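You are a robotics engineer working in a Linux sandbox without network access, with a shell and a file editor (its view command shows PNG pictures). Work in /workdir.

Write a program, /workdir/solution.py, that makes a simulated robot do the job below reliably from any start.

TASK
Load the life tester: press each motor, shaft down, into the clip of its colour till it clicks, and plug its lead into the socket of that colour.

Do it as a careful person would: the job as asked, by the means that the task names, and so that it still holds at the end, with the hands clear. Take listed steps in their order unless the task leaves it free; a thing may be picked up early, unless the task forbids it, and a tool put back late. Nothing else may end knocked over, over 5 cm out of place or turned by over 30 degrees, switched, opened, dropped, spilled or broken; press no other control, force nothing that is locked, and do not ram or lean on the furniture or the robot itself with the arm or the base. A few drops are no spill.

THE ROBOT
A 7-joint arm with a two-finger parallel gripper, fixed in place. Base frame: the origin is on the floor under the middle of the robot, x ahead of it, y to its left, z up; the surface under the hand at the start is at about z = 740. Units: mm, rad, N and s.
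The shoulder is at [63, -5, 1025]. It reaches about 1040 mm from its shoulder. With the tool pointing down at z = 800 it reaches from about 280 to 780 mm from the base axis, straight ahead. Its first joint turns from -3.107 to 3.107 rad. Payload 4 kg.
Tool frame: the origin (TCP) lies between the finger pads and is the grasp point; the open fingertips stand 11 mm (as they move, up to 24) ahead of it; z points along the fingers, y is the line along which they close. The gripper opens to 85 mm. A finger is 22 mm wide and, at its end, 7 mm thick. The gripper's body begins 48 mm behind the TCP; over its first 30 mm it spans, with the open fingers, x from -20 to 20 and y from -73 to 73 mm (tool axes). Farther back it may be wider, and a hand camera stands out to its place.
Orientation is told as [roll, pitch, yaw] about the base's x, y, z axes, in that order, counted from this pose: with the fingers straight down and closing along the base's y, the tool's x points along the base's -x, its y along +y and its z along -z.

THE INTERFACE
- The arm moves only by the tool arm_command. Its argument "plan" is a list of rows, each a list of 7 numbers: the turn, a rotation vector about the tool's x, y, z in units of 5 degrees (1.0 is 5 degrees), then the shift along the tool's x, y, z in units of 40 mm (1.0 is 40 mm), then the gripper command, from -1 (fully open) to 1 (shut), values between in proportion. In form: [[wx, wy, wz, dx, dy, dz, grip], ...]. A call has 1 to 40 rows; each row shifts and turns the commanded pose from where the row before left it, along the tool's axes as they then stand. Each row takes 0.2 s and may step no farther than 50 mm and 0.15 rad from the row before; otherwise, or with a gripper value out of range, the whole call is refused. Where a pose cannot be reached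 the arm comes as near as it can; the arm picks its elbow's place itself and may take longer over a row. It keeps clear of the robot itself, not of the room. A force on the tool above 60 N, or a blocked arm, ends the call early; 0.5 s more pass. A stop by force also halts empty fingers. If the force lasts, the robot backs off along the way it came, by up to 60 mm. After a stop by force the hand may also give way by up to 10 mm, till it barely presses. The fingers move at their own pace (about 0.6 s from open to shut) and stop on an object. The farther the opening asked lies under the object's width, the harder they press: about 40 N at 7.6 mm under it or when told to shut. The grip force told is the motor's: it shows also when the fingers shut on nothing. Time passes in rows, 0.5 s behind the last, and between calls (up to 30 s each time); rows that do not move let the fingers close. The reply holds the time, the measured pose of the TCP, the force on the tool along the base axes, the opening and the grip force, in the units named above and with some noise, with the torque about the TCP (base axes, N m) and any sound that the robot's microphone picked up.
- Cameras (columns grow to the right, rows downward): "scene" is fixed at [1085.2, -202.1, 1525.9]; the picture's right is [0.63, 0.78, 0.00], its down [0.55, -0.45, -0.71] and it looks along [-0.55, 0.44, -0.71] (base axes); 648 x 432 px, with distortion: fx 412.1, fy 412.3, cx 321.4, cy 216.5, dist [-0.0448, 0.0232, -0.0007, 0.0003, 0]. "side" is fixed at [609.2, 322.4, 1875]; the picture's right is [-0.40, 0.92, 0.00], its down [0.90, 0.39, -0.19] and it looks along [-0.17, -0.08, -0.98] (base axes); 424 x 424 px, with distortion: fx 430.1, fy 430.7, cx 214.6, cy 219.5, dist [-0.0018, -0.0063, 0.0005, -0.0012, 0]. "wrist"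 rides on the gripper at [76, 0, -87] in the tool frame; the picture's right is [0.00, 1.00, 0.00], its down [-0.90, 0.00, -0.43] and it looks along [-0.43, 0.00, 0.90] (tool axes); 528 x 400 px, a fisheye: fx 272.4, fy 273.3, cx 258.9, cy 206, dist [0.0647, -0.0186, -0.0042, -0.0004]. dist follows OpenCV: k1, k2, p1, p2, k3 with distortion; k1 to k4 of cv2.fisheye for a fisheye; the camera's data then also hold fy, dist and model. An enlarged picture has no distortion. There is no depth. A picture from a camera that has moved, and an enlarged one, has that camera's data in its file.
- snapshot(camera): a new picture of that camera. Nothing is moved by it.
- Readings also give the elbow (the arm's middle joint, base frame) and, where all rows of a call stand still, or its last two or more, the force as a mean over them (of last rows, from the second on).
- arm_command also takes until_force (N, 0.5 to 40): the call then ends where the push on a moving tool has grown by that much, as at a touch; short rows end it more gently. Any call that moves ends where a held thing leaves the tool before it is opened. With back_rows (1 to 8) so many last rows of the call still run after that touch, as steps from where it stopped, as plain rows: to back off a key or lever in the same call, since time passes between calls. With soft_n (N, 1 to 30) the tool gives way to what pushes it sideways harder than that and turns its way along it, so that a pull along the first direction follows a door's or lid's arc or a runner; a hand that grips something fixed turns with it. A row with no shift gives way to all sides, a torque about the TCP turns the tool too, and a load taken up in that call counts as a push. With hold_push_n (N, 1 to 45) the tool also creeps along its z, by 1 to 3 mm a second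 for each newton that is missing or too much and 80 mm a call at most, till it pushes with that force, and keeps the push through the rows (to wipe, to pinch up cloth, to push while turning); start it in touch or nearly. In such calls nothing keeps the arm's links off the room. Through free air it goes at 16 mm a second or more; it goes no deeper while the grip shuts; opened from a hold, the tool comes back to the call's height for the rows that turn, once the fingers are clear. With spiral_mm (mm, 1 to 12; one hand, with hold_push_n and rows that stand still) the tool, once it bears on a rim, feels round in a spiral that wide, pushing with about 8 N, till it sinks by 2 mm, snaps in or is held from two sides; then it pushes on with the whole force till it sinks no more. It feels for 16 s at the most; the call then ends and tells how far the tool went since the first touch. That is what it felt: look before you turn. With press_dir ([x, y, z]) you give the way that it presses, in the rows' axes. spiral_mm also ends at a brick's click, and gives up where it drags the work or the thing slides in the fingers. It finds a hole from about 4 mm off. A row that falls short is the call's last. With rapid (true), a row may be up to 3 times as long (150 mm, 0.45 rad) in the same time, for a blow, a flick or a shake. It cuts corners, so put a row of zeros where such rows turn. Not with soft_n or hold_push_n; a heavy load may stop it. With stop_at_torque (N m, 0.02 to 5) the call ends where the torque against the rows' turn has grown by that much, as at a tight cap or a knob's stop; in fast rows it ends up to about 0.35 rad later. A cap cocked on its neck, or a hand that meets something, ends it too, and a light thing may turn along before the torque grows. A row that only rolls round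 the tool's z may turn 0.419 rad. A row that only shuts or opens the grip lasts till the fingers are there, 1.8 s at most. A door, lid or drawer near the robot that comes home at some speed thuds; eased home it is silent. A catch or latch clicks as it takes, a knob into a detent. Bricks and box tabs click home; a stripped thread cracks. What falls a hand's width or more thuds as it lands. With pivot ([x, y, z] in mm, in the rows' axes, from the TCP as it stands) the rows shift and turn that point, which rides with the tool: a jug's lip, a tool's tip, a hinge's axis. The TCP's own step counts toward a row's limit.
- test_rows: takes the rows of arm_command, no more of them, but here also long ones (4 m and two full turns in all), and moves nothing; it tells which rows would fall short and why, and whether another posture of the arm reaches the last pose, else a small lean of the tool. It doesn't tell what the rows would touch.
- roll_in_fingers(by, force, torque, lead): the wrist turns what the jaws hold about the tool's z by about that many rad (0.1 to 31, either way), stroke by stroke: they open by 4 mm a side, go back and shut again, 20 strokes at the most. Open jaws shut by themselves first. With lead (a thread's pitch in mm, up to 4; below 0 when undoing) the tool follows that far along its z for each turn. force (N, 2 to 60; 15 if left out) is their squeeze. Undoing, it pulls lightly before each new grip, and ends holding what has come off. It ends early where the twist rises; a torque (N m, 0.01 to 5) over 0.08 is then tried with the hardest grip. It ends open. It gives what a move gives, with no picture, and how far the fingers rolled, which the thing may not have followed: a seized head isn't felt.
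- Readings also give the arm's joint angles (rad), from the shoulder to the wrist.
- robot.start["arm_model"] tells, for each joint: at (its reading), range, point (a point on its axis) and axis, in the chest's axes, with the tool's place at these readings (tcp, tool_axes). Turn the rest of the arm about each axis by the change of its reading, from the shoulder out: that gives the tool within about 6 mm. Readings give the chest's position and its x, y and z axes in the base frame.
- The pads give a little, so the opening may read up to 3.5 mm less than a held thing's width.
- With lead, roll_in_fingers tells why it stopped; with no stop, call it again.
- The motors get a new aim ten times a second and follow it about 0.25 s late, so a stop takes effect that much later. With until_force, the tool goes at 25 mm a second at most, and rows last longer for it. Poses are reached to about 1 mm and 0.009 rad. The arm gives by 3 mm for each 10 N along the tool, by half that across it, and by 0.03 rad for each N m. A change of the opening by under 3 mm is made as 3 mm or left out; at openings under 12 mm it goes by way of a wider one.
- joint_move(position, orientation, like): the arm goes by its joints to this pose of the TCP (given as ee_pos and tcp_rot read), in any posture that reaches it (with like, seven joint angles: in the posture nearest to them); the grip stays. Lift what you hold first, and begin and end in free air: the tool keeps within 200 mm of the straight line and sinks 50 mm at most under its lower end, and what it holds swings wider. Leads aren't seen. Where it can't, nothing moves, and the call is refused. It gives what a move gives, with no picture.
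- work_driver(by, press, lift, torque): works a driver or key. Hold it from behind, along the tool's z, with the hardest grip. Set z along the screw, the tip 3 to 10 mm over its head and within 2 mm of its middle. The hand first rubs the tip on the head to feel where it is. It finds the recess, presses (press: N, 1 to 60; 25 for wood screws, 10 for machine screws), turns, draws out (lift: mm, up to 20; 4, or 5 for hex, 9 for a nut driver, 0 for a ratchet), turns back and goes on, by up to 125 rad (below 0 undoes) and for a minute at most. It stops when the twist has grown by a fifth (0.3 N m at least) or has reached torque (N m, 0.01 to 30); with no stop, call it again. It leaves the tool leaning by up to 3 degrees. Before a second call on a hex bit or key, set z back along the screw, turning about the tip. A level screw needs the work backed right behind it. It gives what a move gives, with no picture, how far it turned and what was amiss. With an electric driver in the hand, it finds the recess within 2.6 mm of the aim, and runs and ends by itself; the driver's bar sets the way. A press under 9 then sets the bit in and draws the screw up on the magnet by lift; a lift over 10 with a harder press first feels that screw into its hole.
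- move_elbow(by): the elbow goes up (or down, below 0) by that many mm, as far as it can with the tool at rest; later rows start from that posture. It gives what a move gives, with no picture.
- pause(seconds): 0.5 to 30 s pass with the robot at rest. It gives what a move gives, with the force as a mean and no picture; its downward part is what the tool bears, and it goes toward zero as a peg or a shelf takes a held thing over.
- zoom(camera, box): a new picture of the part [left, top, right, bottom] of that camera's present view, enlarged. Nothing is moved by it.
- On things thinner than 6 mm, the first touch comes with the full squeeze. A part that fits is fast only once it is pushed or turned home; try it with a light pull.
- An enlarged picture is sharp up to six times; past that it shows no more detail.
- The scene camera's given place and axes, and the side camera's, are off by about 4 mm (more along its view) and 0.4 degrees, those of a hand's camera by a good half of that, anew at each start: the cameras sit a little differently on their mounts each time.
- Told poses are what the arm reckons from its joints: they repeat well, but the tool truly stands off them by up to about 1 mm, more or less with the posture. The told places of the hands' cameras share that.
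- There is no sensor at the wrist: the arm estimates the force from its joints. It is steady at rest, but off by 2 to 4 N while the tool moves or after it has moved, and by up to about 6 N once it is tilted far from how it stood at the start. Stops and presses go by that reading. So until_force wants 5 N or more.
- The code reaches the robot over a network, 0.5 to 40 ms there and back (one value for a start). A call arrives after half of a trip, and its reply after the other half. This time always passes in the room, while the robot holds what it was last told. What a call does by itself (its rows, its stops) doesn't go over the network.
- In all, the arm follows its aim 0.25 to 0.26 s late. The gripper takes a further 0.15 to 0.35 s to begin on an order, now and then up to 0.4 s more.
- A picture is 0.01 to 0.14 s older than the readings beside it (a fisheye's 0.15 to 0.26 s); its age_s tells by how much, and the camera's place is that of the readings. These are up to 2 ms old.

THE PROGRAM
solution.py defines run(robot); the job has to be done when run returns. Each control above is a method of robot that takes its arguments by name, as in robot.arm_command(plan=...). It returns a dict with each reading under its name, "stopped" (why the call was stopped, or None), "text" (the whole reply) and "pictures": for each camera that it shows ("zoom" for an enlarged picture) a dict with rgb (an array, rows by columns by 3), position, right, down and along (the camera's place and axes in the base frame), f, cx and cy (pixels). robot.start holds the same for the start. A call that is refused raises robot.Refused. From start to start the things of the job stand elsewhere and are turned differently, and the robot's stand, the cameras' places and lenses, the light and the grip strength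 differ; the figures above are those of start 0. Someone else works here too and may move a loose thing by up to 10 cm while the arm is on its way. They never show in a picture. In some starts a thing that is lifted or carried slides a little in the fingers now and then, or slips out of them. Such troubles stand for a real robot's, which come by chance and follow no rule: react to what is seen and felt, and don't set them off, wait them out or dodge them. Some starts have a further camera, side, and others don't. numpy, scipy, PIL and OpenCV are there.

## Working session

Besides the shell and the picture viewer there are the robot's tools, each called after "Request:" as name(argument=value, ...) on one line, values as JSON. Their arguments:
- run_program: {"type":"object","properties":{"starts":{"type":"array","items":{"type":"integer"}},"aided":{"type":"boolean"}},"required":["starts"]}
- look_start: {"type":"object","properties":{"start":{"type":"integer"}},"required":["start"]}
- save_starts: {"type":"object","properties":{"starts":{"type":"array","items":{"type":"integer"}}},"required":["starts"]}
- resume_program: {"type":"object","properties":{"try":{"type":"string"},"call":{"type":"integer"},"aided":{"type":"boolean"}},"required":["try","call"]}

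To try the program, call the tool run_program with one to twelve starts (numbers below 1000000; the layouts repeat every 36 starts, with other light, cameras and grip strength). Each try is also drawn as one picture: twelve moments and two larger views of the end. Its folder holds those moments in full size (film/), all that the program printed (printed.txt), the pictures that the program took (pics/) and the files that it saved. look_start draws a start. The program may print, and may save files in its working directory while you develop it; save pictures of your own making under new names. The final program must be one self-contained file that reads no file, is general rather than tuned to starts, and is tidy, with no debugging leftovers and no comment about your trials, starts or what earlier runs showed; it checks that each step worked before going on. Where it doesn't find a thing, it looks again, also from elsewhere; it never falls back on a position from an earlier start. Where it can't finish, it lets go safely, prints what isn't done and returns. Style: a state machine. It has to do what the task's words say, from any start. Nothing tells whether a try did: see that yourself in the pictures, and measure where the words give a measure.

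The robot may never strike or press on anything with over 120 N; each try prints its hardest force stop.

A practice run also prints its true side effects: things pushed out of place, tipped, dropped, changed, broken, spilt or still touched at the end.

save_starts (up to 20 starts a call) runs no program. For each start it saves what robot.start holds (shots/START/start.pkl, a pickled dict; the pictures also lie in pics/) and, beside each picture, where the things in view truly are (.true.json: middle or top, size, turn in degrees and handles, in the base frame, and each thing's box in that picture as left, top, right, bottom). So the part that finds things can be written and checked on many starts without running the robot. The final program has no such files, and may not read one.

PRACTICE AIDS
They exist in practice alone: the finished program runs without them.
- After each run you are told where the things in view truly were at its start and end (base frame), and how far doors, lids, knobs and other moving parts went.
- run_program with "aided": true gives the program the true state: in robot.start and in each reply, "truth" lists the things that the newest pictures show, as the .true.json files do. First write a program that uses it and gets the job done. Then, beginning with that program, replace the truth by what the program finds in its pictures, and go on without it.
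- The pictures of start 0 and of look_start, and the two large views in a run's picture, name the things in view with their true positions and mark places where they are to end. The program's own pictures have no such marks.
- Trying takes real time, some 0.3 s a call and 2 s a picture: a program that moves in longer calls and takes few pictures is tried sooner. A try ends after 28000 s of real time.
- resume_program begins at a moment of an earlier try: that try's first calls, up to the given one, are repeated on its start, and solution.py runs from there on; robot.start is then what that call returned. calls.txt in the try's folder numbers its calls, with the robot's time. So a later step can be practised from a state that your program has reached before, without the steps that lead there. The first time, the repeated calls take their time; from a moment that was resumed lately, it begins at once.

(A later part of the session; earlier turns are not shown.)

```bash
cd /workdir && cat src/e_arm.py src/f_plan.py
```

```text
# ---------------------------------------------------------------- the arm

# A station is a pose of the tool as (x, y, z, heading, roll, tilt). The heading is that of the camera's
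# side, and the tilt swings the fingers from straight down toward it. A path is a list of stations.
FLIP = np.diag([1.0, -1.0, -1.0])
TRAVEL_HEIGHT = 930.0
SPARE = 0.12


def axes_at(stations):
    return Rot.from_euler("ZXY", np.asarray(stations)[..., 3:] * [1, 1, -1]).as_matrix() @ FLIP


def pose_at(station):
    return Pose(station[:3], axes_at(station))


def station_of(pose, near=0.0):
    heading, roll, pitch = Rot.from_matrix(pose.R @ FLIP).as_euler("ZXY")
    return np.array([*pose.p, near + wrap(heading - near), roll, -pitch])


def station_with(point, angles, held):
    """The station with these angles that brings a point of the tool's frame to this place."""
    station = np.array([0, 0, 0, *angles], float)
    station[:3] = point - axes_at(station) @ held
    return station


def shifted(station, by):
    return station + [*by, 0, 0, 0]


def drawn_back(station, by):
    return shifted(station, -by * axes_at(station)[:, 2])


def at_height(station, z):
    return shifted(station, UP * (z - station[2]))


def steps_between(a, b, step, angle):
    gap = np.abs(b - a)
    return max(1, int(np.ceil(max(np.linalg.norm(gap[..., :3], axis=-1).max() / step,
                                  np.linalg.norm(gap[..., 3:], axis=-1).max() / angle))))


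def tool_in(reply):
    return Pose(reply["ee_pos"], Rot.from_euler("xyz", reply["tcp_rot"]).as_matrix() * [-1, 1, -1])


class Joints:
    """The arm's kinematics, for many postures at once."""

    def __init__(self, start):
        model, chest = start["arm_model"], Pose(start["chest position"], np.array(start["chest axes"]).T)
        self.zero, (self.low, self.high) = np.array(model["at"]), np.array(model["range"]).T
        self.points, self.axes = chest(model["point"]), unit(np.array(model["axis"]) @ chest.R.T)
        self.tool = Pose(chest(model["tcp"]), tool_in(start).R)

    def forward(self, q):
        R, shift, points, axes = np.eye(3)[None], np.zeros((len(q), 3)), [], []
        for point, axis, angles in zip(self.points, self.axes, (q - self.zero).T):
            points.append(R @ point + shift)
            axes.append(R @ axis + 0 * shift)
            R = R @ turn(np.outer(angles, axis))
            shift = points[-1] - R @ point
        return R @ self.tool.p + shift, R @ self.tool.R, np.stack(points, 1), np.stack(axes, 1)

    def follow(self, q, stations, rounds):
        """The postures that the least joint motion leads to, and what each has to spare to its limits."""
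        aim = axes_at(stations)
        for _ in range(rounds):
            p, R, points, axes = self.forward(q)
            miss = np.hstack([(stations[:, :3] - p) / 300, Rot.from_matrix(aim @ R.transpose(0, 2, 1)).as_rotvec()])
            Jt = np.concatenate([np.cross(axes, p[:, None] - points) / 300, axes], 2)
            move = (Jt @ np.linalg.solve(Jt.transpose(0, 2, 1) @ Jt + 1e-3 * np.eye(6), miss[..., None]))[..., 0]
            q = np.clip(q + move / np.maximum(1, 2 * np.abs(move).max(1, keepdims=True)), self.low, self.high)
        off_base = (np.linalg.norm(points[:, 5, :2], axis=1) - 170) / 200
        spare = np.minimum(np.minimum(q - self.low, self.high - q).min(1), off_base)
        return q, spare - 30 * np.linalg.norm(miss, axis=1)

    def seeds(self, stations):
        bearing = np.arctan2(stations[:, 1], stations[:, 0] - self.points[1, 0])
        twist = wrap(stations[:, 3] - bearing)
        twists = [np.clip(twist, -2.8, 2.8), np.where(np.abs(twist) > 2, -np.sign(twist) * 2.8, twist)]
        return np.array([np.stack(np.broadcast_arrays(bearing + swing / 2, 0.8, swing, 1.3, -0.6 * swing, 1.1, roll), 1)
                         for swing in (0, -0.55, 0.55, -1.1, 1.1) for roll in twists])

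    def rate(self, paths, posture=None):
        """For each path: the least that the joints have to spare, and the posture to begin in."""
        paths = np.array(paths)
        first = self.seeds(paths[:, 0]) if posture is None else np.tile(posture, (1, len(paths), 1))
        many = np.tile(paths, (len(first), 1, 1))
        first, spare = self.follow(first.reshape(-1, 7), many[:, 0], 20)
        q = first.copy()
        for k in range(paths.shape[1] - 1):
            n = steps_between(paths[:, k], paths[:, k + 1], 100, 0.3)
            for share in np.arange(1, n + 1) / n:
                live = spare > -0.1
                if live.any():
                    q[live], now = self.follow(q[live], many[live, k] * (1 - share) + many[live, k + 1] * share, 4)
                    spare[live] = np.minimum(spare[live], now)
        spare, first = spare.reshape(-1, len(paths)), first.reshape(-1, len(paths), 7)
        best = (np.minimum(spare, 0.45) - 0.05 * np.abs(first[..., 2])).argmax(0), np.arange(len(paths))
        return spare[best], first[best]


class Arm:
    """Moves the robot, keeps its newest readings and takes its pictures."""

    def __init__(self, robot):
        self.robot, self.joints = robot, Joints(robot.start)
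        self.wrist, self.camera = View(robot.start["pictures"]["wrist"]), CAMERA
        self.opening, self.clicked = OPEN, False
        self.note(robot.start)
        self.aim = self.tool

    def note(self, reply):
        self.tool, self.posture = tool_in(reply), np.array(reply["joint angles"])
        self.width, self.force = reply["width"], np.array(reply.get("mean force", reply["ft_force"]))
        text = reply.get("text", "")
        self.clicked |= any(line.startswith("heard") and ("snap" in line or "click" in line) for line in text.split("\n"))
        cut_short = bool(reply.get("stopped")) or "out of reach" in text
        if cut_short or "now the measured one" in text:
            self.aim = self.tool
        return not cut_short

    def row(self, to):
        step = self.aim.inverse() * to
        self.aim = to
        turned = Rot.from_matrix(step.R).as_rotvec()
        return [*(turned / np.radians(5)).tolist(), *(step.p / 40).tolist(), 1 - 2 * self.opening / OPEN]

    def move(self, *path, step=40.0, angle=0.12, rest=0, **options):
        """Goes along the path and tells whether it came to its end."""
        stations = [station_of(self.aim, path[0][3])]
        for to in path:
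            stations += list(np.linspace(stations[-1], to, steps_between(stations[-1], to, step, angle) + 1)[1:])
        stations = stations[1:] + stations[-1:] * rest
        for k in range(0, len(stations), 40):
            if not self.note(self.robot.arm_command(plan=[self.row(pose_at(s)) for s in stations[k:k + 40]], **options)):
                return False
        return True

    def adjust(self, station, **options):
        """A short move that also makes up for how far the tool now stands off its aim."""
        return self.move(station_of(pose_at(station) * self.tool.inverse() * self.aim), rest=1, **options)

    def press(self, way, force, **options):
        """Pushes along a way, and eases off again."""
        self.stay(3, hold_push_n=force, press_dir=(way @ self.aim.R).tolist(), **options)
        for _ in range(3):
            if np.linalg.norm(self.aim.p - self.tool.p) > 2:
                self.move(station_of(self.tool), rest=1)

    def stay(self, rows=1, **options):
        return self.note(self.robot.arm_command(plan=[self.row(self.aim)] * rows, **options))

    def grip(self, opening):
        self.opening = opening
        self.stay()

    @property
    def station(self):
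        return station_of(self.aim)

    def rise(self, z=TRAVEL_HEIGHT):
        return self.aim.p[2] > z - 2 or self.move(at_height(self.station, z), until_force=10)

    def travel(self, station, posture, splits=2):
        """Goes by the joints, high over the bench, and tells whether it got there."""
        pose = pose_at(station)
        try:
            reply = self.robot.joint_move(position=pose.p.tolist(), like=posture.tolist(),
                                          orientation=Rot.from_matrix(pose.R * [-1, 1, -1]).as_euler("xyz").tolist())
        except self.robot.Refused:
            between = (self.posture + posture)[None] / 2
            p, R, _, _ = self.joints.forward(between)
            halfway = at_height(station_of(Pose(p[0], R[0])), max(p[0, 2], TRAVEL_HEIGHT + 70))
            between, _ = self.joints.follow(between, halfway[None], 10)
            return splits > 0 and self.travel(halfway, between[0], splits - 1) and self.travel(station, posture, splits - 1)
        self.aim = pose
        return self.note(reply)

    def go_over(self, station, posture):
        return self.rise() and self.travel(station, posture)

    def zoom(self, point, field):
        """An enlarged picture of the hand's camera that spans about so many mm round a point."""
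        self.wrist.pose = self.tool * Pose(self.camera, CAMERA_AXES)
        half = np.clip(self.wrist.focal[0] * np.arctan(field / 2 / np.linalg.norm(point - self.wrist.pose.p)), 40, 150)
        middle = np.clip(self.wrist.project(point), half, self.wrist.size - half)
        box = [int(v) for v in (*(middle - half), *(middle + half))]
        picture = self.robot.zoom(camera="wrist", box=box)["pictures"]["zoom"]
        return View(picture, self.tool(self.camera), self.tool, self.width)

    def look(self, point, distance, field, side=0.0, lean=(0, 0, 0)):
        """A picture of a point from above, leaning about so, with the camera's side turned so far from outward."""
        outward, options = heading_of(point), []
        for slant, off_axis, swing in product((0, 0.15, 0.3, 0.5, -0.15), (0.2, 0.42), (0, -1.2, 1.2, -2.3, 2.3)):
            ray = unit(level(outward) * np.tan(slant) + lean - UP)
            heading = outward + side + swing
            angles = (heading, np.arcsin(ray @ level(heading + np.pi / 2)),
                      np.arcsin(ray @ level(heading)) + 0.44 - off_axis)
            station = station_with(point - ray * distance, angles, self.camera)
            options.append((3 * abs(slant) + 0.15 * abs(swing) + 0.3 * off_axis,
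                            at_height(station, max(station[2], TRAVEL_HEIGHT))))
        spare, postures = self.joints.rate([[station] for _, station in options])
        self.rise()
        for k in np.argsort([cost for cost, _ in options] + 20 * np.maximum(SPARE + 0.08 - spare, 0))[:3]:
            if self.travel(options[k][1], postures[k]):
                break
        self.stay()
        return self.zoom(point, field)


# ---------------------------------------------------------------- the bench

class Tester:
    """The tester's pose, and where along it the clip and the socket of each colour are."""

    def __init__(self, pose, clips, sockets):
        self.pose, self.clips, self.sockets = pose, clips, sockets

    def clip(self, colour):
        return self.pose.nudged([0, self.clips[colour], 0, 0, 0, 0])

    def socket(self, colour):
        return self.pose.nudged([FACE, self.sockets[colour], SOCKET_HEIGHT - RIM_HEIGHT, 0, 0, 0])

    def seated(self, colour):
        """The pose of a motor that is home in its clip."""
        return self.clip(colour).nudged([0, 0, MOTOR_BODY - CUP_DEPTH, 0, np.pi / 2, 0])

    def distance(self, points):
        """How far from its case these points lie, seen from above; below 0 over it."""
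        (x, y, _), local = CASE, self.pose.local(points)
        return np.maximum(np.abs(local[..., 0] - np.mean(x)) - np.ptp(x) / 2, np.abs(local[..., 1]) - y[1])

    @property
    def parts(self):
        return [self.pose(block(*CASE))] + [self.clip(colour)(CLIP) for colour in COLOURS]


class Relief:
    """How high things stand over the bench round the tester, as the pictures last showed it."""

    CELL, SIZE, CORNER = 2.0, (380, 640), (-400, -640, -RIM_HEIGHT)
    FOOT, PLUG, RACK, MOTOR, BIN = 6, 13, 21, 26, 85

    def __init__(self, tester):
        self.tester, self.frame = tester, tester.pose.nudged([*self.CORNER, 0, 0, 0])
        self.cells = self.frame(self.CELL * grid(*map(range, self.SIZE))).reshape(*self.SIZE, 3)
        self.heights, self.leads = np.zeros(self.SIZE), np.zeros(self.SIZE, np.float32)
        self.layers = []

    def pixels(self, points):
        return self.frame.local(points)[..., 1::-1] / self.CELL

    def read(self, image, points):
        return View.sample(image, self.pixels(points))

    def footprint(self, corners):
        mask = np.zeros(self.SIZE, np.uint8)
        return cv2.fillConvexPoly(mask, cv2.convexHull((16 * self.pixels(corners)).astype(np.int32)), 1, shift=4) > 0

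    def note(self, view):
        def wide(mask, size):
            return cv2.morphologyEx(np.uint8(mask), cv2.MORPH_OPEN, view.disc(size))

        corners = self.pixels(view.at_height(grid((0, view.size[0]), (0, view.size[1]))[:, :2], BENCH))
        low, high = (np.clip(end, 0, self.SIZE[::-1]).astype(int) for end in (corners.min(0), corners.max(0)))
        if (high <= low).any():
            return
        window = np.s_[low[1]:high[1], low[0]:high[0]]
        cells = self.cells[window]
        hidden = cv2.dilate(view.mask_of(self.tester.parts) | view.hand_mask, view.disc(5))
        white, bright = view.paint("white") > 0.5, np.max([view.paint(colour) for colour in HUES], 0) > 0.5
        kinds = {self.FOOT: wide(view.paint("black") > 0.6, 5), self.PLUG: wide(white, 6), self.RACK: wide(white, 20),
                 self.MOTOR: wide(bright, 4.5), self.BIN: wide(bright, 28)}
        heights = [height * view.sample(mask & (hidden == 0), view.project(cells + UP * min(height - 2, 20)))
                   for height, mask in kinds.items()]
        seen = view.shows(cells) & (view.sample(hidden, view.project(cells)) == 0)
        self.heights[window][seen] = np.max(heights, 0)[seen]
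        self.leads[window][seen] = view.sample(view.paint("lead"), view.project(cells + UP * 3))[seen] > 0.4

    def prepare(self, own, motors, seated):
        """Works out the distances to all that stands about, but for the thing with the corners `own`."""
        heights = self.heights.copy()
        for corners in motors:
            heights[self.footprint(corners)] = self.MOTOR
        heights[self.footprint(own)] = 0
        for corners in self.tester.parts + seated:
            mask = self.footprint(corners)
            heights[mask] = np.maximum(heights[mask], round(corners[:, 2].max() - BENCH))
        self.layers = []
        for height in np.unique(heights)[1:]:
            outside, inside = (cv2.distanceTransform(np.uint8(mask), cv2.DIST_L2, 3)
                               for mask in (heights < height, heights >= height))
            self.layers.append((height, (outside - inside - np.sign(outside - inside) / 2) * self.CELL))

    def clearance(self, stations, opening):
        """How much room the hand has at each station; room below it counts double."""
        stations = np.array(stations)
        points = hand_points(opening) @ axes_at(stations).transpose(0, 2, 1) + stations[:, None, :3]
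        pixels, z = self.pixels(points), points[..., 2] - BENCH
        gaps = [np.maximum(View.sample(distances, pixels), 2 * (z - height)).min(1) for height, distances in self.layers]
        return np.min(gaps + [2 * z.min(1) + 2], 0)

    def room(self, points):
        """The distance from each of a table of points to the nearest thing."""
        return self.read(self.layers[0][1], points)

    def leads_under(self, stations, opening, width):
        """About how many mm of lead lie under the fingertips as they close at each station."""
        sweep = grid(np.arange(-11, 11.1, 2), np.r_[-opening / 2 - 6:-width / 2:2, opening / 2 + 6:width / 2:-2], [fingertip(width) - 2])
        stations = np.array(stations)
        return 1.3 * self.read(self.leads, sweep @ axes_at(stations).transpose(0, 2, 1) + stations[:, None, :3]).sum(1)


# ---------------------------------------------------------------- planning

# A grip names where the pads' ends reach to along a thing, how far they go past its axis, and the tool's angles to it.
Grip = namedtuple("Grip", "width opening along bite skew roll tilt")
Plan = namedtuple("Plan", "cost grip path posture")
ROOM = 2.0
CARRY_HEIGHT = 990.0


def grasp_at(thing, grip):
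    """The station for this grip on a lying thing, or None where the bench is in the way."""
    station = np.array([0, 0, 0, thing.heading + grip.skew, grip.roll, grip.tilt])
    R, (ahead, _, down) = axes_at(station), axes_at(station * [1, 1, 1, 1, 1, 0]).T
    ahead = ahead * np.sign(np.cos(grip.skew))
    tip = np.array([(x, 0, fingertip(grip.width) + z) for x, z in PAD_TIP]) @ R.T
    station[:3] = thing([grip.along, 0, 0]) - ahead * (tip @ ahead).max() + down * (grip.bite - (tip @ down).max())
    lowest = min((hand_points(width) @ R[2]).min() for width in (grip.width, grip.opening)) + station[2]
    back = max(BENCH + 2.8 - lowest, 0) / -down[2]
    return shifted(station, -back * down) if grip.bite - back > 2 else None


def approach(grasp):
    return [at_height(grasp, TRAVEL_HEIGHT + 40 * abs(np.sin(grasp[5]))), grasp]


def windings(start, heading):
    """The ways to turn from one heading to another, by at most about two thirds of a turn."""
    short = wrap(heading - start)
    return [start + by for by in (short, short - np.sign(short) * 2 * np.pi) if abs(by) < 4.4]


def shaft_down(held, heading):
    """The tool's angles that stand a held motor on its shaft."""
    return heading, 0, np.arctan2(-held.R[0, 0], held.R[2, 0])


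def nose_level(held, heading):
    """The tool's angles that hold a plug level, with the camera behind it."""
    return heading, 0, np.arctan2(-held.R[2, 0], -held.R[0, 0])


class Planner:
    """Chooses grips and paths that keep clear of things and within the arm's reach."""

    def __init__(self, joints, tester, relief):
        self.joints, self.tester, self.relief = joints, tester, relief

    def grasps(self, thing, grips, failed):
        """Of these grips, those that have room: each with its cost and station, the cheapest first."""
        options = [(cost, grip, grasp_at(thing, grip)) for cost, grip in grips]
        options = [option for option in options if option[2] is not None]
        rated = []
        for opening in {grip.opening for _, grip, _ in options}:
            costs, some, stations = zip(*(option for option in options if option[1].opening == opening))
            rooms = self.relief.clearance(stations, opening)
            leads = self.relief.leads_under(stations, opening, some[0].width)
            rated += [(cost + 0.3 * max(7 - room, 0) + 0.03 * lead + 2 * failed[grip[2:]], grip, station)
                      for cost, grip, station, room, lead in zip(costs, some, stations, rooms, leads) if room > ROOM]
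        return sorted(rated, key=lambda option: option[0])

    def best(self, options):
        """The cheapest of these (cost, grip, path) that the arm can follow."""
        options = sorted(options, key=lambda option: option[0])[:120]
        for k in range(0, len(options), 40):
            spare, postures = self.joints.rate([path for _, _, path in options[k:k + 40]])
            plans = [Plan(cost + 6 * max(0.35 - left, 0), grip, path, posture)
                     for (cost, grip, path), left, posture in zip(options[k:], spare, postures) if left > SPARE]
            if plans:
                return min(plans, key=lambda plan: plan.cost)
        return None

    def carry_height(self, start, end):
        """A height at which a hanging plug clears what lies between two places."""
        return CARRY_HEIGHT + 70 * (self.tester.distance(np.linspace(start, end, 20)).min() < 45)

    def seat_motor(self, colour, motor, failed):
        """Takes a motor by its cap, lays its plug down before the tester and draws it up to the clip."""
        clip, options = self.tester.clip(colour), []
        grips = [(2 * abs(tilt - 0.72) + 0.03 * (38 - opening), Grip(2 * MOTOR_RADIUS, opening, 10, 8.8, 0, 0, tilt))
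                 for tilt in (0.55, 0.72, 0.88) for opening in (38, 32)]
        grasps = self.grasps(motor, grips, failed)
        for cost, grip, grasp in [o for k, o in enumerate(grasps) if o[1].tilt not in [p[1].tilt for p in grasps[:k]]]:
            held = pose_at(grasp).inverse() * motor
            for lean in (-1.3, -1.05, -0.8, -0.55, 0.55, 0.8, 1.05, 1.3):
                for heading in windings(grasp[3], clip.heading + np.pi + lean):
                    def over(point, z):
                        return station_with([*point[:2], z], shaft_down(held, heading), held.p)

                    landing = clip([-150, -0.2 * self.tester.clips[colour], 0]) + 25 * level(heading)
                    high, home = self.carry_height(motor.p, landing), over(clip.p, clip.p[2] + MOTOR_BODY - CUP_DEPTH)
                    path = [*approach(grasp), shifted(grasp, UP * (high - motor.p[2])), over(landing, high),
                            over(landing, clip.p[2] + 70), over(clip.p, clip.p[2] + 50), home]
                    options.append((cost + 1.5 * abs(abs(lean) - 1.05) + 0.2 * abs(heading - grasp[3]), grip, path))
        if not options:
            return None
        rooms = self.relief.clearance([path[-1] for _, _, path in options], 34)
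        return self.best([option for option, room in zip(options, rooms) if room > ROOM + 1])

    def free_places(self, near):
        """Level poses on the bench that leave room for a motor and its lead, with their costs."""
        places = self.tester.pose(grid(np.arange(-190, 70, 30), np.arange(-440, 441, 40), [MOTOR_RADIUS - RIM_HEIGHT]))
        poses = [upright(p, heading_of(p) + side) for p in places for side in (-2.0, -1.5, 1.5, 2.0)
                 if 400 < np.linalg.norm(p[:2]) < 640]
        around, behind = (np.array([pose(strip) for pose in poses])
                          for strip in (grid((-30, 0, 30), (-20, 0, 20)), grid(np.arange(-170, -40, 20), (-10, 10))))
        rooms = np.minimum(self.relief.room(around).min(1), self.tester.distance(around).min(1) - 25)
        leads = self.relief.read(cv2.blur(self.relief.leads, (13, 13)), around).sum(1)
        costs = (0.1 * np.maximum(35 - rooms, 0) + 0.06 * np.maximum(15 - self.relief.room(behind).min(1), 0) + 3 * leads
                 + 0.002 * np.linalg.norm(around[:, 4] - near, axis=1))
        return [(costs[k], poses[k]) for k in np.argsort(costs)[:8]]

    def shift_motor(self, motor, failed):
        """Takes a motor in any way and lays it down in the open, with its lead drawn out behind it."""
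        grips = [(2.5 * abs(skew) + 3 * abs(roll) + abs(tilt) + 0.05 * abs(along - 25) + 0.03 * (38 - opening),
                  Grip(2 * MOTOR_RADIUS, opening + 14 * abs(skew), along, 6, skew + side, roll, tilt))
                 for skew, side, roll, tilt, along, opening
                 in product((0, -0.5, 0.5), (0, np.pi), (0, -0.25, 0.25), (0, -0.4, 0.4, -0.75, 0.75), (19, 25, 33), (38, 32))]
        grasps = self.grasps(motor, grips, failed)
        if not grasps:
            return None
        angles = sorted({grip[4:] for _, grip, _ in grasps})
        grasps = [next(option for option in grasps if option[1][4:] == key) for key in angles]
        spare, _ = self.joints.rate([[grasp] for _, _, grasp in grasps])
        options, places = [], self.free_places(motor.p)
        for cost, grip, grasp in sorted((o for o, left in zip(grasps, spare) if left > SPARE), key=lambda o: o[0])[:6]:
            held = pose_at(grasp).local(motor.p)
            for price, place in places:
                for heading in windings(grasp[3], place.heading + grip.skew):
                    def over(point, z):
                        return station_with([*point[:2], z], (heading, *grasp[4:]), held)

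                    landing = place([-130, 0, 0])
                    high = self.carry_height(motor.p, landing)
                    lifted = shifted(grasp, UP * (high - motor.p[2]) + 0.15 * (landing - motor.p))
                    path = [*approach(grasp), shifted(grasp, UP * 70), lifted, over(landing, high), over(landing, BENCH + 150),
                            over(place.p, BENCH + 45), over(place.p, max(place.p[2], motor.p[2]))]
                    options.append((cost + price + 0.2 * abs(heading - grasp[3]), grip, path))
        return self.best(options)

    def insert_plug(self, colour, plug, failed):
        """Takes a plug from above and turns it toward its socket."""
        socket, options = self.tester.socket(colour), []
        grips = [(2 * abs(tilt) + 0.05 * (27 - opening), Grip(PLUG_WIDTH, opening, -4, 3.2, np.pi, 0, tilt))
                 for tilt in (0, -0.2, -0.4) for opening in (27, 21)]
        for cost, grip, grasp in self.grasps(plug, grips, failed):
            held = pose_at(grasp).inverse() * plug
            for heading in windings(grasp[3], socket.heading + np.pi):
                ends = [station_with(socket([x, 0, z]), nose_level(held, heading), held.p)
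                        for x, z in ((-55, 8), (-18, 0), (0, 0))]
                options.append((cost + 0.3 * abs(heading - grasp[3]), grip, [*approach(grasp), shifted(grasp, UP * 30), *ends]))
        return self.best(options)

    def shift_plug(self, colour, plug, failed):
        """Takes a plug in any way and lays it down flat before its socket."""
        on_side = abs(plug.R[2, 2]) < 0.7
        width, place, options = PLUG_HEIGHT if on_side else PLUG_WIDTH, self.tester.socket(colour)([-95, 0, 0]), []
        grips = [(abs(tilt) + 0.05 * abs(along) + 0.05 * (12 - gap), Grip(width, width + gap, along, 4, side, 0, tilt))
                 for side, tilt, along, gap in product((0, np.pi), (0, -0.4, 0.4), (0, -8, 10), (12, 6))]
        for cost, grip, grasp in self.grasps(plug, grips, failed)[:12]:
            held = pose_at(grasp).local(plug([-10, 0, 0]))
            for heading in windings(grasp[3], self.tester.pose.heading + np.pi + grip.skew):
                for roll in (-1.0, 1.0) if on_side else (0,):
                    end = station_with([*place[:2], BENCH + 7], (heading, roll, grip.tilt), held)
                    end[2] += max(BENCH + 3 - pose_at(end)(hand_points(grip.opening))[:, 2].min(), 0)
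                    high = max(grasp[2] + 25, BENCH + 60)
                    path = [*approach(grasp), at_height(grasp, high), at_height(end * [1, 1, 1, 1, 0, 1], high), end]
                    blocked = max(ROOM - self.relief.clearance([end], grip.opening)[0], 0)
                    options.append((cost + 0.3 * abs(heading - grasp[3]) + 0.3 * blocked, grip, path))
        return self.best(options)
```

```bash
cd /workdir && cat src/g_job.py src/z_log.py build.sh dev.py p.py c.py mkex.py; cat ex7.py
```

```text
# ---------------------------------------------------------------- the job

Sighting = namedtuple("Sighting", "pose match view")
SURVEY = [(-170, -340), (-170, 0), (-170, 340), (70, 340), (70, -340), (190, 0), (220, 300), (220, -300)]
PLUG_PLACES = [(-140, 0), (-90, 130), (-90, -130), (40, 0), (40, 150), (40, -150), (160, 0)]
MOST_SETBACKS = 7


class Job:
    """A state machine: each state is a method that gives the next one."""

    def __init__(self, robot):
        self.start, self.arm = robot.start, Arm(robot)
        self.tester = self.relief = self.planner = None
        self.sightings = {colour: [] for colour in COLOURS}
        self.seated, self.plugged = set(), set()
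        self.setbacks, self.failed = Counter(), {colour: Counter() for colour in COLOURS}
        self.colour = self.thing = self.plan = self.held = None
        self.inspections = 0

    # -------- helpers

    @property
    def shape(self):
        return (plug_shape if self.colour in self.seated else motor_shape)(self.colour)

    def look(self, point, distance, field, **how):
        """Takes a picture, and notes the things and the loose motors in it."""
        view = self.arm.look(point, distance, field, **how)
        self.relief.note(view)
        for colour in set(COLOURS) - self.seated:
            kept = [old for old in self.sightings[colour] if not view.shows(motor_bulk(old.pose, 10)).all()]
            new = [Sighting(pose, match, view) for pose, match in find_motors(view, colour)
                   if match > 0.27 and self.tester.distance(pose([13, 0, 0])) > 5]
            self.sightings[colour] = sorted(kept + new, key=lambda sighting: -sighting.match)
        return view

    def make_room(self, own):
        motors = [motor_bulk(seen[0].pose) for colour, seen in self.sightings.items()
                  if seen and colour != self.colour and colour not in self.seated]
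        self.relief.prepare(own, motors, [motor_bulk(self.tester.seated(colour)) for colour in self.seated])

    def holding(self):
        return abs(self.arm.width - self.plan.grip.width) < 5

    def let_go(self):
        """Opens the fingers and draws them back."""
        self.arm.grip(self.plan.grip.opening)
        self.arm.move(drawn_back(self.arm.station, 35), step=20)

    def setback(self, why):
        """Counts a failed step against the present colour."""
        dbg('SETBACK', self.colour, why, self.arm.width)  #dbg
        self.setbacks[self.colour] += 1
        return self.choose

    # -------- states: the tester

    def find_tester(self):
        arm, pictures = self.arm, self.start["pictures"]
        place = camera_place(View(pictures["wrist"], arm.tool(CAMERA)), arm.tool)
        arm.camera = CAMERA if place is None else place
        rows = [clip_row(View(picture)) for picture in pictures.values()]
        places = [rough_tester(row).p for row in sorted(filter(None, rows), key=lambda row: -len(row[1]))]
        places += [600 * level(bearing) + UP * (BENCH + RIM_HEIGHT) for bearing in (0, 0.5, -0.5, 1, -1)]
        while places and self.tester is None:
            view = arm.look(places.pop(0), 380, 480, side=1.4)
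            row = clip_row(view)
            if row and len(row[1]) < len(COLOURS):
                view = arm.look(rough_tester(row).p, 450, 640, side=1.0)
                row = clip_row(view)
            if row and len(row[1]) == len(COLOURS):
                self.tester = self.measure_tester(view, row)
        if self.tester is None:
            return None
        self.relief = Relief(self.tester)
        self.planner = Planner(arm.joints, self.tester, self.relief)
        return self.survey

    def measure_tester(self, view, row):
        """Fits the clips in two opposite views, so that the camera's errors cancel, and reads the sockets' stripes."""
        pose, steps = rough_tester(row), np.arange(-8, 8.1)
        order = sorted(COLOURS, key=lambda colour: -pose.local(row[1][colour])[1])
        views, clips = [view, self.arm.look(pose.p, 380, 480, side=-1.4)], clips_shape(order, SLOTS)
        fits = [fit([v], clips, slide(v, clips, pose, grid(steps, steps))[0], (3, 3, 1, 0, 0, 0.02), (3, 2, 1, 0.7))
                for v in views]
        dbg('tester', [(p.p, round(p.heading, 4), round(s, 2)) for p, s in fits])  #dbg
        good = [pose for pose, share in fits if share > 0.6]
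        if not good:
            return None
        pose = upright([*np.mean([p.p[:2] for p in good], 0), BENCH + RIM_HEIGHT], heading_of(sum(p.R[:, 0] for p in good)))
        face = pose.nudged([FACE, 0, SOCKET_HEIGHT - RIM_HEIGHT, 0, 0, 0])
        view = self.arm.look(face.p, 420, 440, lean=0.6 * pose.R[:, 0])
        matches = [[slide(view, socket_shape(colour), face, grid([0], [y], steps / 2) @ pose.R.T)[1] for y in SLOTS]
                   for colour in order]
        dbg('sockets', np.array(matches).argmax(1), np.array(matches).max(1))  #dbg
        sockets = SLOTS[linear_sum_assignment(matches, maximize=True)[1]]
        return Tester(pose, dict(zip(order, SLOTS)), dict(zip(order, sockets)))

    def survey(self):
        for x, y in SURVEY[:5]:
            self.look(self.tester.pose([x, y, 10 - RIM_HEIGHT]), 420, 450)
        return self.choose

    def choose(self):
        """Motors before plugs: first the motors that lie before the sockets, first the plugs that others would hinder."""
        def in_the_way(colour):
            seen = self.sightings[colour]
            return np.linalg.norm(self.tester.pose.local(seen[0].pose.p)[:2] - [-130, 0]) if seen else 1000

        def outward(colour):
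            return -abs(wrap(heading_of(self.tester.socket(colour).p) - self.tester.pose.heading))

        hopeful = [colour for colour in COLOURS if colour not in self.plugged and self.setbacks[colour] < MOST_SETBACKS]
        loose = [colour for colour in hopeful if colour not in self.seated]
        if not hopeful:
            return self.inspect
        rank = in_the_way if loose else outward
        self.colour = min(loose or hopeful, key=lambda colour: (self.setbacks[colour] // 2, rank(colour)))
        return self.find_motor if loose else self.find_plug

    # -------- states: motors

    def find_motor(self):
        colour = self.colour
        for _ in range(4):
            if not self.sightings[colour]:
                break
            hint = self.sightings[colour].pop(0).pose([12, 0, 0])
            view = self.look(hint, 290, 210, side=0.9 * (self.setbacks[colour] % 3 - 1) * bool(self.setbacks[colour]))
            best = next((seen for seen in self.sightings[colour] if seen.view is view), None)
            dbg('motor', colour, hint, best and (best.pose.p, round(best.match, 2)))  #dbg
            if best and best.match > 0.35 and np.linalg.norm(best.pose([12, 0, 0]) - hint) < 45:
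                self.thing = best
                return self.plan_motor
            if not best:
                self.look(hint, 420, 400)
        return self.search_motor

    def search_motor(self):
        self.sightings[self.colour] = []
        side = (0, 1.2, -1.2)[self.setbacks[self.colour] % 3]
        places = [self.tester.pose([x, y, 10 - RIM_HEIGHT]) for x, y in SURVEY]
        for place in sorted(places, key=lambda p: np.linalg.norm(p - self.arm.tool.p)):
            self.look(place, 420, 450, side=side)
            if any(seen.match > 0.36 for seen in self.sightings[self.colour]):
                break
        return self.setback("not found")

    def plan_motor(self):
        motor, failed = self.thing.pose, self.failed[self.colour]
        self.make_room(motor_bulk(motor, 1.5))
        direct = self.thing.match > 0.5 and not failed["direct"]
        self.plan = self.planner.seat_motor(self.colour, motor, failed) if direct else None
        if self.plan:
            return self.carry_motor if self.pick() else self.missed
        self.plan = self.planner.shift_motor(motor, failed)
        if not self.plan:
            return self.setback("no way to take it")
        return self.shift if self.pick() else self.missed

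    def pick(self):
        """Goes over the thing, finds it once more, grips it and tells whether it is held."""
        arm, plan, was = self.arm, self.plan, self.thing.pose
        dbg('plan', self.colour, len(plan.path), round(float(plan.cost), 1), np.array(plan.grip[1:]), 'turn', round(float(plan.path[-1][3] - plan.path[0][3]), 1), 'lean', round(float(wrap(plan.path[-1][3] - self.tester.pose.heading - np.pi)), 2))  #dbg
        self.held = None
        if not arm.go_over(plan.path[0], plan.posture):
            return False
        arm.opening = plan.grip.opening
        if not arm.move(shifted(plan.path[1], UP * 42), rest=2):
            return False
        seen, match = refind(arm.zoom(was([plan.grip.along, 0, 0]), 85), self.shape, was)
        grasp = grasp_at(seen, plan.grip)
        dbg('hover', was.local(seen.p), round(seen.p[2], 1), 'pitch', round(seen.R[2, 0], 2), round(match, 2))  #dbg
        if grasp is None or match < 0.55 * self.thing.match:
            return False
        arm.adjust(shifted(grasp, UP * 28))
        arm.adjust(grasp, until_force=8)
        dbg('down', arm.tool.p - grasp[:3], arm.force)  #dbg
        if arm.tool.p[2] > grasp[2] + 2.5:
            return False
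        held = arm.tool.inverse() * seen
        arm.grip(0)
        dbg('width', arm.width)  #dbg
        straight = abs(np.sin(plan.grip.skew)) < 0.1
        if not -1.2 < arm.width - plan.grip.width < (1.2 if straight else 13):
            return False
        if straight:
            across = np.array([0, np.sign(held.R[1, np.abs(held.R[1]).argmax()]), 0])
            squared = Rot.align_vectors([across], [held.R[:, np.abs(held.R[1]).argmax()]])[0].as_matrix()
            held = Pose(held.p * [1, 0, 1], squared @ held.R)
        self.held = held
        return True

    def missed(self):
        """The grip didn't take: lets go, and makes the next try a different one."""
        self.failed[self.colour].update([self.plan.grip[2:]] + ["direct"] * (self.arm.opening == 0))
        self.arm.grip(self.plan.grip.opening)
        return self.setback("missed")

    def dropped(self):
        """A carry was cut short: sets down what is still held, and notes where to look for it."""
        arm = self.arm
        if arm.width > 5:
            arm.move(at_height(arm.station, BENCH + 20), until_force=6)
        self.let_go()
        below = upright([*arm.tool(self.held.p)[:2], BENCH + MOTOR_RADIUS], 0)
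        self.sightings[self.colour] = [Sighting(below, 0, None)]
        return self.setback("dropped")

    def shift(self):
        arm, path = self.arm, self.plan.path
        if not (arm.move(*path[2:4], until_force=10) and arm.move(path[4], step=30, angle=0.1, rest=4)
                and arm.move(*path[5:7], step=20)):
            return self.dropped
        arm.move(path[7], until_force=6)
        self.sightings[self.colour] = [Sighting(arm.tool * self.held, 0, None)]
        self.let_go()
        self.failed[self.colour].clear()
        self.setbacks[self.colour] += 0.5
        return self.find_motor if self.setbacks[self.colour] < MOST_SETBACKS else self.choose

    def carry_motor(self):
        arm, path = self.arm, self.plan.path
        if (arm.move(path[2], until_force=10) and arm.move(path[3], step=30, angle=0.1, rest=4)
                and arm.move(path[4], step=20) and arm.move(path[5], until_force=10, rest=2)):
            return self.seat_motor
        return self.dropped

    def seat_motor(self):
        arm, clip = self.arm, self.tester.clip(self.colour)
        for _ in range(3):
            view = arm.zoom(clip.p + UP * 20, 100)
            was = self.held  #dbg
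            self.held, match = in_fingers(view, self.shape, self.held)
            if match < 0.25 or not self.holding():
                break
            seen, share = fit([view], clips_shape([self.colour], [0]), clip, (1, 1, 0.7, 0, 0, 0), (3, 2, 1, 0.7))
            dbg('seat', was.local(self.held.p), round(float((was.R.T @ self.held.R)[2, 0]), 3), 'clip', clip.local(seen.p), round(share, 2))  #dbg
            angles = shaft_down(self.held, arm.station[3])
            over, mouth = (station_with(seen.p + UP * z, angles, self.held.p) for z in (48, MOTOR_BODY + 3))
            arm.adjust(over)
            arm.adjust(mouth, until_force=6)
            arm.clicked = False
            arm.press(-UP, 38, spiral_mm=4)
            depth = MOTOR_BODY - seen.local(arm.tool(self.held.p))[2]
            dbg('pressed', round(depth, 1), arm.clicked, seen.local(arm.tool(self.held([27, 0, 0]))), round(arm.station[5] - angles[2], 3))  #dbg
            if arm.clicked or depth > 3.5:
                self.let_go()
                dbg('released', arm.clicked)  #dbg
                return self.motor_home if arm.clicked else self.press_motor
            arm.move(over, until_force=15, rest=2)
        arm.move(self.plan.path[4], until_force=10)
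        return self.dropped

    def press_motor(self):
        """Presses on the cap with both fingertips, one on each side of the lead."""
        arm, cap = self.arm, self.tester.seated(self.colour)
        homes = [station_with(cap.p, (self.tester.pose.heading + swing, 0, tilt), [0, 0, fingertip(13)])
                 for tilt in (0, 0.2) for swing in (0, -0.6, 0.6)]
        plan = self.planner.best([(0.2 * k, None, approach(home)) for k, home in enumerate(homes)])
        if plan and arm.go_over(plan.path[0], plan.posture):
            arm.opening = 13
            arm.move(shifted(plan.path[1], UP * 40))
            arm.move(shifted(plan.path[1], UP * 12), until_force=8)
            arm.press(-UP, 45)
            short = arm.tool.p[2] - plan.path[1][2]
            dbg('top press', round(short, 1), arm.clicked)  #dbg
            arm.move(shifted(plan.path[1], UP * 60), step=20)
            if arm.clicked or abs(short) < 2:
                return self.motor_home
        return self.setback("not home")

    def motor_home(self):
        self.seated.add(self.colour)
        self.failed[self.colour].clear()
        self.setbacks[self.colour] = 0
        return self.choose

    # -------- states: plugs

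    def find_plug(self):
        clip, side = self.tester.clip(self.colour), (0, 1.2, -1.2)[int(self.setbacks[self.colour]) % 3]
        for x, y in PLUG_PLACES:
            hint = clip([x, y, 6 - RIM_HEIGHT])
            for _ in range(2):
                view = self.look(hint, 290, 220, side=side)
                pose, match = next(iter(find_plugs(view, self.colour)), (None, 0))
                dbg('plug', self.colour, pose and (clip.local(pose.p), round(wrap(pose.heading - clip.heading - np.pi), 2), round(pose.R[2, 2], 2)), round(match, 2))  #dbg
                if match < 0.3:
                    break
                if match > 0.42 and np.linalg.norm(pose.p - hint) < 75:
                    self.thing = Sighting(pose, match, view)
                    return self.plan_plug
                hint = pose.p
        return self.setback("plug not found")

    def plan_plug(self):
        plug, failed = self.thing.pose, self.failed[self.colour]
        self.make_room(plug_bulk(plug, 3))
        direct = abs(plug.R[2, 2]) > 0.7 and not failed["direct"]
        self.plan = self.planner.insert_plug(self.colour, plug, failed) if direct else None
        if self.plan:
            return self.carry_plug if self.pick() else self.missed
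        self.plan = self.planner.shift_plug(self.colour, plug, failed)
        if not self.plan:
            return self.setback("no way to take the plug")
        return self.shift_plug if self.pick() else self.missed

    def shift_plug(self):
        arm, path = self.arm, self.plan.path
        if not (arm.move(path[2], until_force=8) and arm.move(path[3], step=15) and arm.move(path[4], until_force=8)):
            return self.dropped
        self.let_go()
        self.failed[self.colour].clear()
        self.setbacks[self.colour] += 0.5
        return self.find_plug if self.setbacks[self.colour] < MOST_SETBACKS else self.choose

    def carry_plug(self):
        arm, path = self.arm, self.plan.path
        if arm.move(path[2], until_force=8) and arm.move(path[3], step=15) and arm.move(path[4], until_force=8, rest=2):
            return self.insert_plug
        return self.dropped

    def insert_plug(self):
        arm, socket = self.arm, self.tester.socket(self.colour)
        for attempt in range(3):
            view = arm.zoom(socket([-12, 0, 3]), 85)
            was = self.held  #dbg
            self.held, match = in_fingers(view, self.shape, self.held)
            if not self.holding():
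                break
            seen, share = fit([view], socket_shape(self.colour), socket, (1, 1.5, 0.2, 0, 0, 0.003), (3, 2, 1, 0.7))
            dbg('insert', was.local(self.held.p), round(float((was.R.T @ self.held.R)[2, 0]), 3), 'socket', socket.local(seen.p), round(share, 2))  #dbg
            angles = nose_level(self.held, socket.heading + np.pi)
            before, mouth = (station_with(seen([x, 0, 0]), angles, self.held.p) for x in (-18, -PLUG_NOSE - 3))
            arm.adjust(mouth, until_force=6)
            arm.clicked = False
            arm.press(socket.R[:, 0], 38, spiral_mm=4 + 2 * attempt)
            dbg('pushed', arm.clicked, seen.local(arm.tool(self.held.p)))  #dbg
            if arm.clicked:
                self.let_go()
                self.plugged.add(self.colour)
                return self.choose
            arm.move(before, step=10, rest=2)
        arm.move(self.plan.path[3], until_force=10)
        return self.dropped

    # -------- states: the end

    def inspect(self):
        self.arm.rise()
        return None


def run(robot):
    job = Job(robot)
    state = job.find_tester
    while state:
        dbg('>', state.__name__)  #dbg
        state = state()
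    for colour in COLOURS:
        if colour not in job.seated:
            print(f"Not done: the {colour} motor is not in its clip.")
        if colour not in job.plugged:
            print(f"Not done: the {colour} lead is not plugged in.")


import pickle as _pk, traceback as _tb
_LOG=[]; _TXT=[]
np.set_printoptions(precision=1,suppress=True,linewidth=250,legacy='1.25')
def dbg(*a): _TXT.append(f'[{len(_LOG)-1}] '+' '.join(str(x) for x in a))
class _Spy:
    def __init__(s,r): s.r=r; s.start=r.start; s.Refused=r.Refused; _LOG.append(('start',{},_strip(r.start)))
    def __getattr__(s,name):
        def call(**kw):
            try: out=getattr(s.r,name)(**kw)
            except s.r.Refused as e:
                _LOG.append((name,kw,'REFUSED '+str(e))); dbg('REFUSED',name,str(e)[:150]); raise
            _LOG.append((name,kw,_strip(out)))
            ex=[l for l in out.get('text','').split('\n') if l.startswith(('heard','stopped')) or 'out of reach' in l]
            if ex: dbg('  !',' | '.join(ex).replace('; the commanded pose is now the measured one',' (=)')[:200])
            return out
        return call
def _strip(r):
    r=dict(r)
    if 'pictures' in r: r['pictures']={k:dict(p,rgb=cv2.imencode('.png',np.asarray(p['rgb'],np.uint8))[1]) for k,p in r['pictures'].items()}
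    return r
_run=run
def run(robot):
    s=_Spy(robot)
    try: _run(s)
    except Exception: dbg(_tb.format_exc()); print('CRASH',_tb.format_exc()[-300:])
    finally:
        _pk.dump(_LOG,open('log.pkl','wb')); open('log.txt','w').write('\n'.join(_TXT)+'\n')
        print('calls',len(_LOG),'setbacks',[t.split('SETBACK ')[1] for t in _TXT if 'SETBACK' in t][:12])
#!/bin/bash
# build.sh dev|final
cd /workdir
if [ "$1" = final ]; then cat src/[a-y]_*.py | grep -v '#dbg$' > solution.py; else cat src/[a-z]_*.py > solution.py; fi
python -m py_compile solution.py && wc -l solution.py
import pickle, glob, os, sys, json, time
from PIL import Image
for _f in sorted(glob.glob('/workdir/src/[a-y]_*.py')): exec(compile(open(_f).read(),_f,'exec'))
np.set_printoptions(precision=2,suppress=True,linewidth=200)
LAY=list(range(16))+[52]+list(range(17,36))
def load(s): return pickle.load(open(f'/workdir/shots/{s}/start.pkl','rb'))
def tool_of(r): return Pose(r['ee_pos'],Rot.from_euler('xyz',r['tcp_rot']).as_matrix()@np.diag([-1.,1,-1]))
def img(v,g=0.8): return (255*v.rgb**g).astype(np.uint8).copy()
def show(v,shape,pose,im=None,col=(255,0,255),k=1):
    im=img(v) if im is None else im
    pts=seen_outline(v,shape,pose)[0]
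    for u in v.project(pose(pts)) if len(pts) else []:
        cv2.circle(im,tuple(np.round(((u+.5)*k-.5)*16).astype(int)),12,col,-1,cv2.LINE_AA,4)
    return im
def sheet(ims, cols, path='/workdir/tmp/a.png', labels=None, size=None):
    if size: ims=[cv2.resize(i,(size,int(size*i.shape[0]/i.shape[1])),interpolation=cv2.INTER_AREA) for i in ims]
    h=max(i.shape[0] for i in ims); w=max(i.shape[1] for i in ims)
    rows=(len(ims)+cols-1)//cols
    out=np.zeros((rows*h,cols*w,3),np.uint8)
    for k,i in enumerate(ims):
        r,c=divmod(k,cols); out[r*h:r*h+i.shape[0],c*w:c*w+i.shape[1]]=i
        if labels is not None:
            for col,t in (((0,0,0),3),((255,255,0),1)): cv2.putText(out,str(labels[k]),(c*w+3,r*h+14),cv2.FONT_HERSHEY_SIMPLEX,0.45,col,t,cv2.LINE_AA)
    Image.fromarray(out).save(path)
def readlog(run):
    L=pickle.load(open(glob.glob(f'/workdir/runs/{run}*/log.pkl')[0] if not os.path.isdir(f'/workdir/runs/{run}') else f'/workdir/runs/{run}/log.pkl','rb'))
    for n,kw,r in L:
        if isinstance(r,dict):
            for p in r.get('pictures',{}).values(): p['rgb']=cv2.imdecode(p['rgb'],1)
    return L
def views(L):
    st=L[0][2]; T=tool_in(st); cam=camera_place(View(st['pictures']['wrist'],T(CAMERA)),T); out=[]
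    for k,(n,kw,r) in enumerate(L):
        if not isinstance(r,dict): continue
        if 'ee_pos' in r: last=r
        if n=='zoom' and kw['camera']=='wrist':
            T=tool_in(last); v=View(r['pictures']['zoom'],T(cam),T,last['width']); v.k=k; v.truth=r.get('truth'); out.append(v)
    return out
def dbg(*a): pass
def pics(run,ks,cols=4,size=420,g=0.8):
    L=readlog(run); ims=[];labs=[]
    for k in ks:
        while k<len(L) and not (isinstance(L[k][2],dict) and 'zoom' in L[k][2].get('pictures',{})): k+=1
        if k<len(L): ims.append((255*(L[k][2]['pictures']['zoom']['rgb']/255)**g).astype(np.uint8)); labs.append(f'{run} {k}')
    sheet(ims,cols,labels=labs,size=size)
exec(open('/workdir/dev.py').read())
ks=[int(k) for k in sys.argv[2:]]
pics(sys.argv[1],ks,cols=min(len(ks),4),size=440)
exec(open('/workdir/dev.py').read())
L=readlog(sys.argv[1])
for k in range(int(sys.argv[2]),min(int(sys.argv[3])+1,len(L))):
    n,kw,r=L[k]
    if isinstance(r,dict) and 'ee_pos' in r:
        print(k,n[:5],len(kw.get('plan',[])),{a:b for a,b in kw.items() if a in('until_force','hold_push_n')},r['time'],station_of(tool_in(r)),r['width'],r.get('mean force',r['ft_force']),r.get('the tool went since the first touch',''),[l for l in r['text'].split('\n') if l.startswith('heard')] or '',(r['stopped'] or '')[:50])
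    else: print(k,n)
exec(open('/workdir/dev.py').read())
w=load(int(sys.argv[2]))['pictures']['wrist']; WR={k:np.asarray(w[k]).tolist() for k in ('f','fy','cx','cy','dist','model')}
s=''.join(open(f).read() for f in sorted(glob.glob('src/[a-f]_*.py')))+f'\nWR={WR!r}\n'+open(sys.argv[1]).read()+open('src/z_log.py').read()
open('solution.py','w').write(s)
import pickle
def run(robot):
    robot.start['pictures']={'wrist':dict(rgb=np.zeros((400,528,3),np.uint8),position=[0,0,0],right=[1,0,0],down=[0,1,0],along=[0,0,1],**WR)}
    A=Arm(robot); A.camera=CAMERA-[0.69,-.09,-.45]; A.opening=A.width
    T=Tester(upright([599.9,0.3,810.5],-0.0015),dict(zip(['red','yellow','green','blue','orange','black'],SLOTS)),None)
    for c,turns in (('orange',(0.8,0.8,-1.6,-1.6)),):
        cap=T.seated(c); h=0.0
        for by in turns:
            g=station_with(cap.p-UP*9,(-by/2,0,0),[0,0,fingertip(24.6)])
            sp,q=A.joints.rate([[at_height(g,930),g]]); A.go_over(at_height(g,930),q[0])
            A.opening=38; A.move(shifted(g,UP*30)); A.move(g,until_force=8); A.grip(0); dbg('w',A.width)
            for k in range(4):
                ok=A.move(g+[0,0,0,by*(k+1)/4,0,0],stop_at_torque=0.6,rest=1); dbg(ok,A.station[3],_LOG[-1][2]['moment'],A.force)
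                if not ok: break
            A.grip(38); A.move(shifted(A.station,UP*40))
            v=A.look(T.clip(c)([-110,0,-60]),290,260)
            dbg([(t['name'],t['centre'],t.get('yaw')) for t in _LOG[-1][2]['truth'] if 'orange' in t['name']])
```

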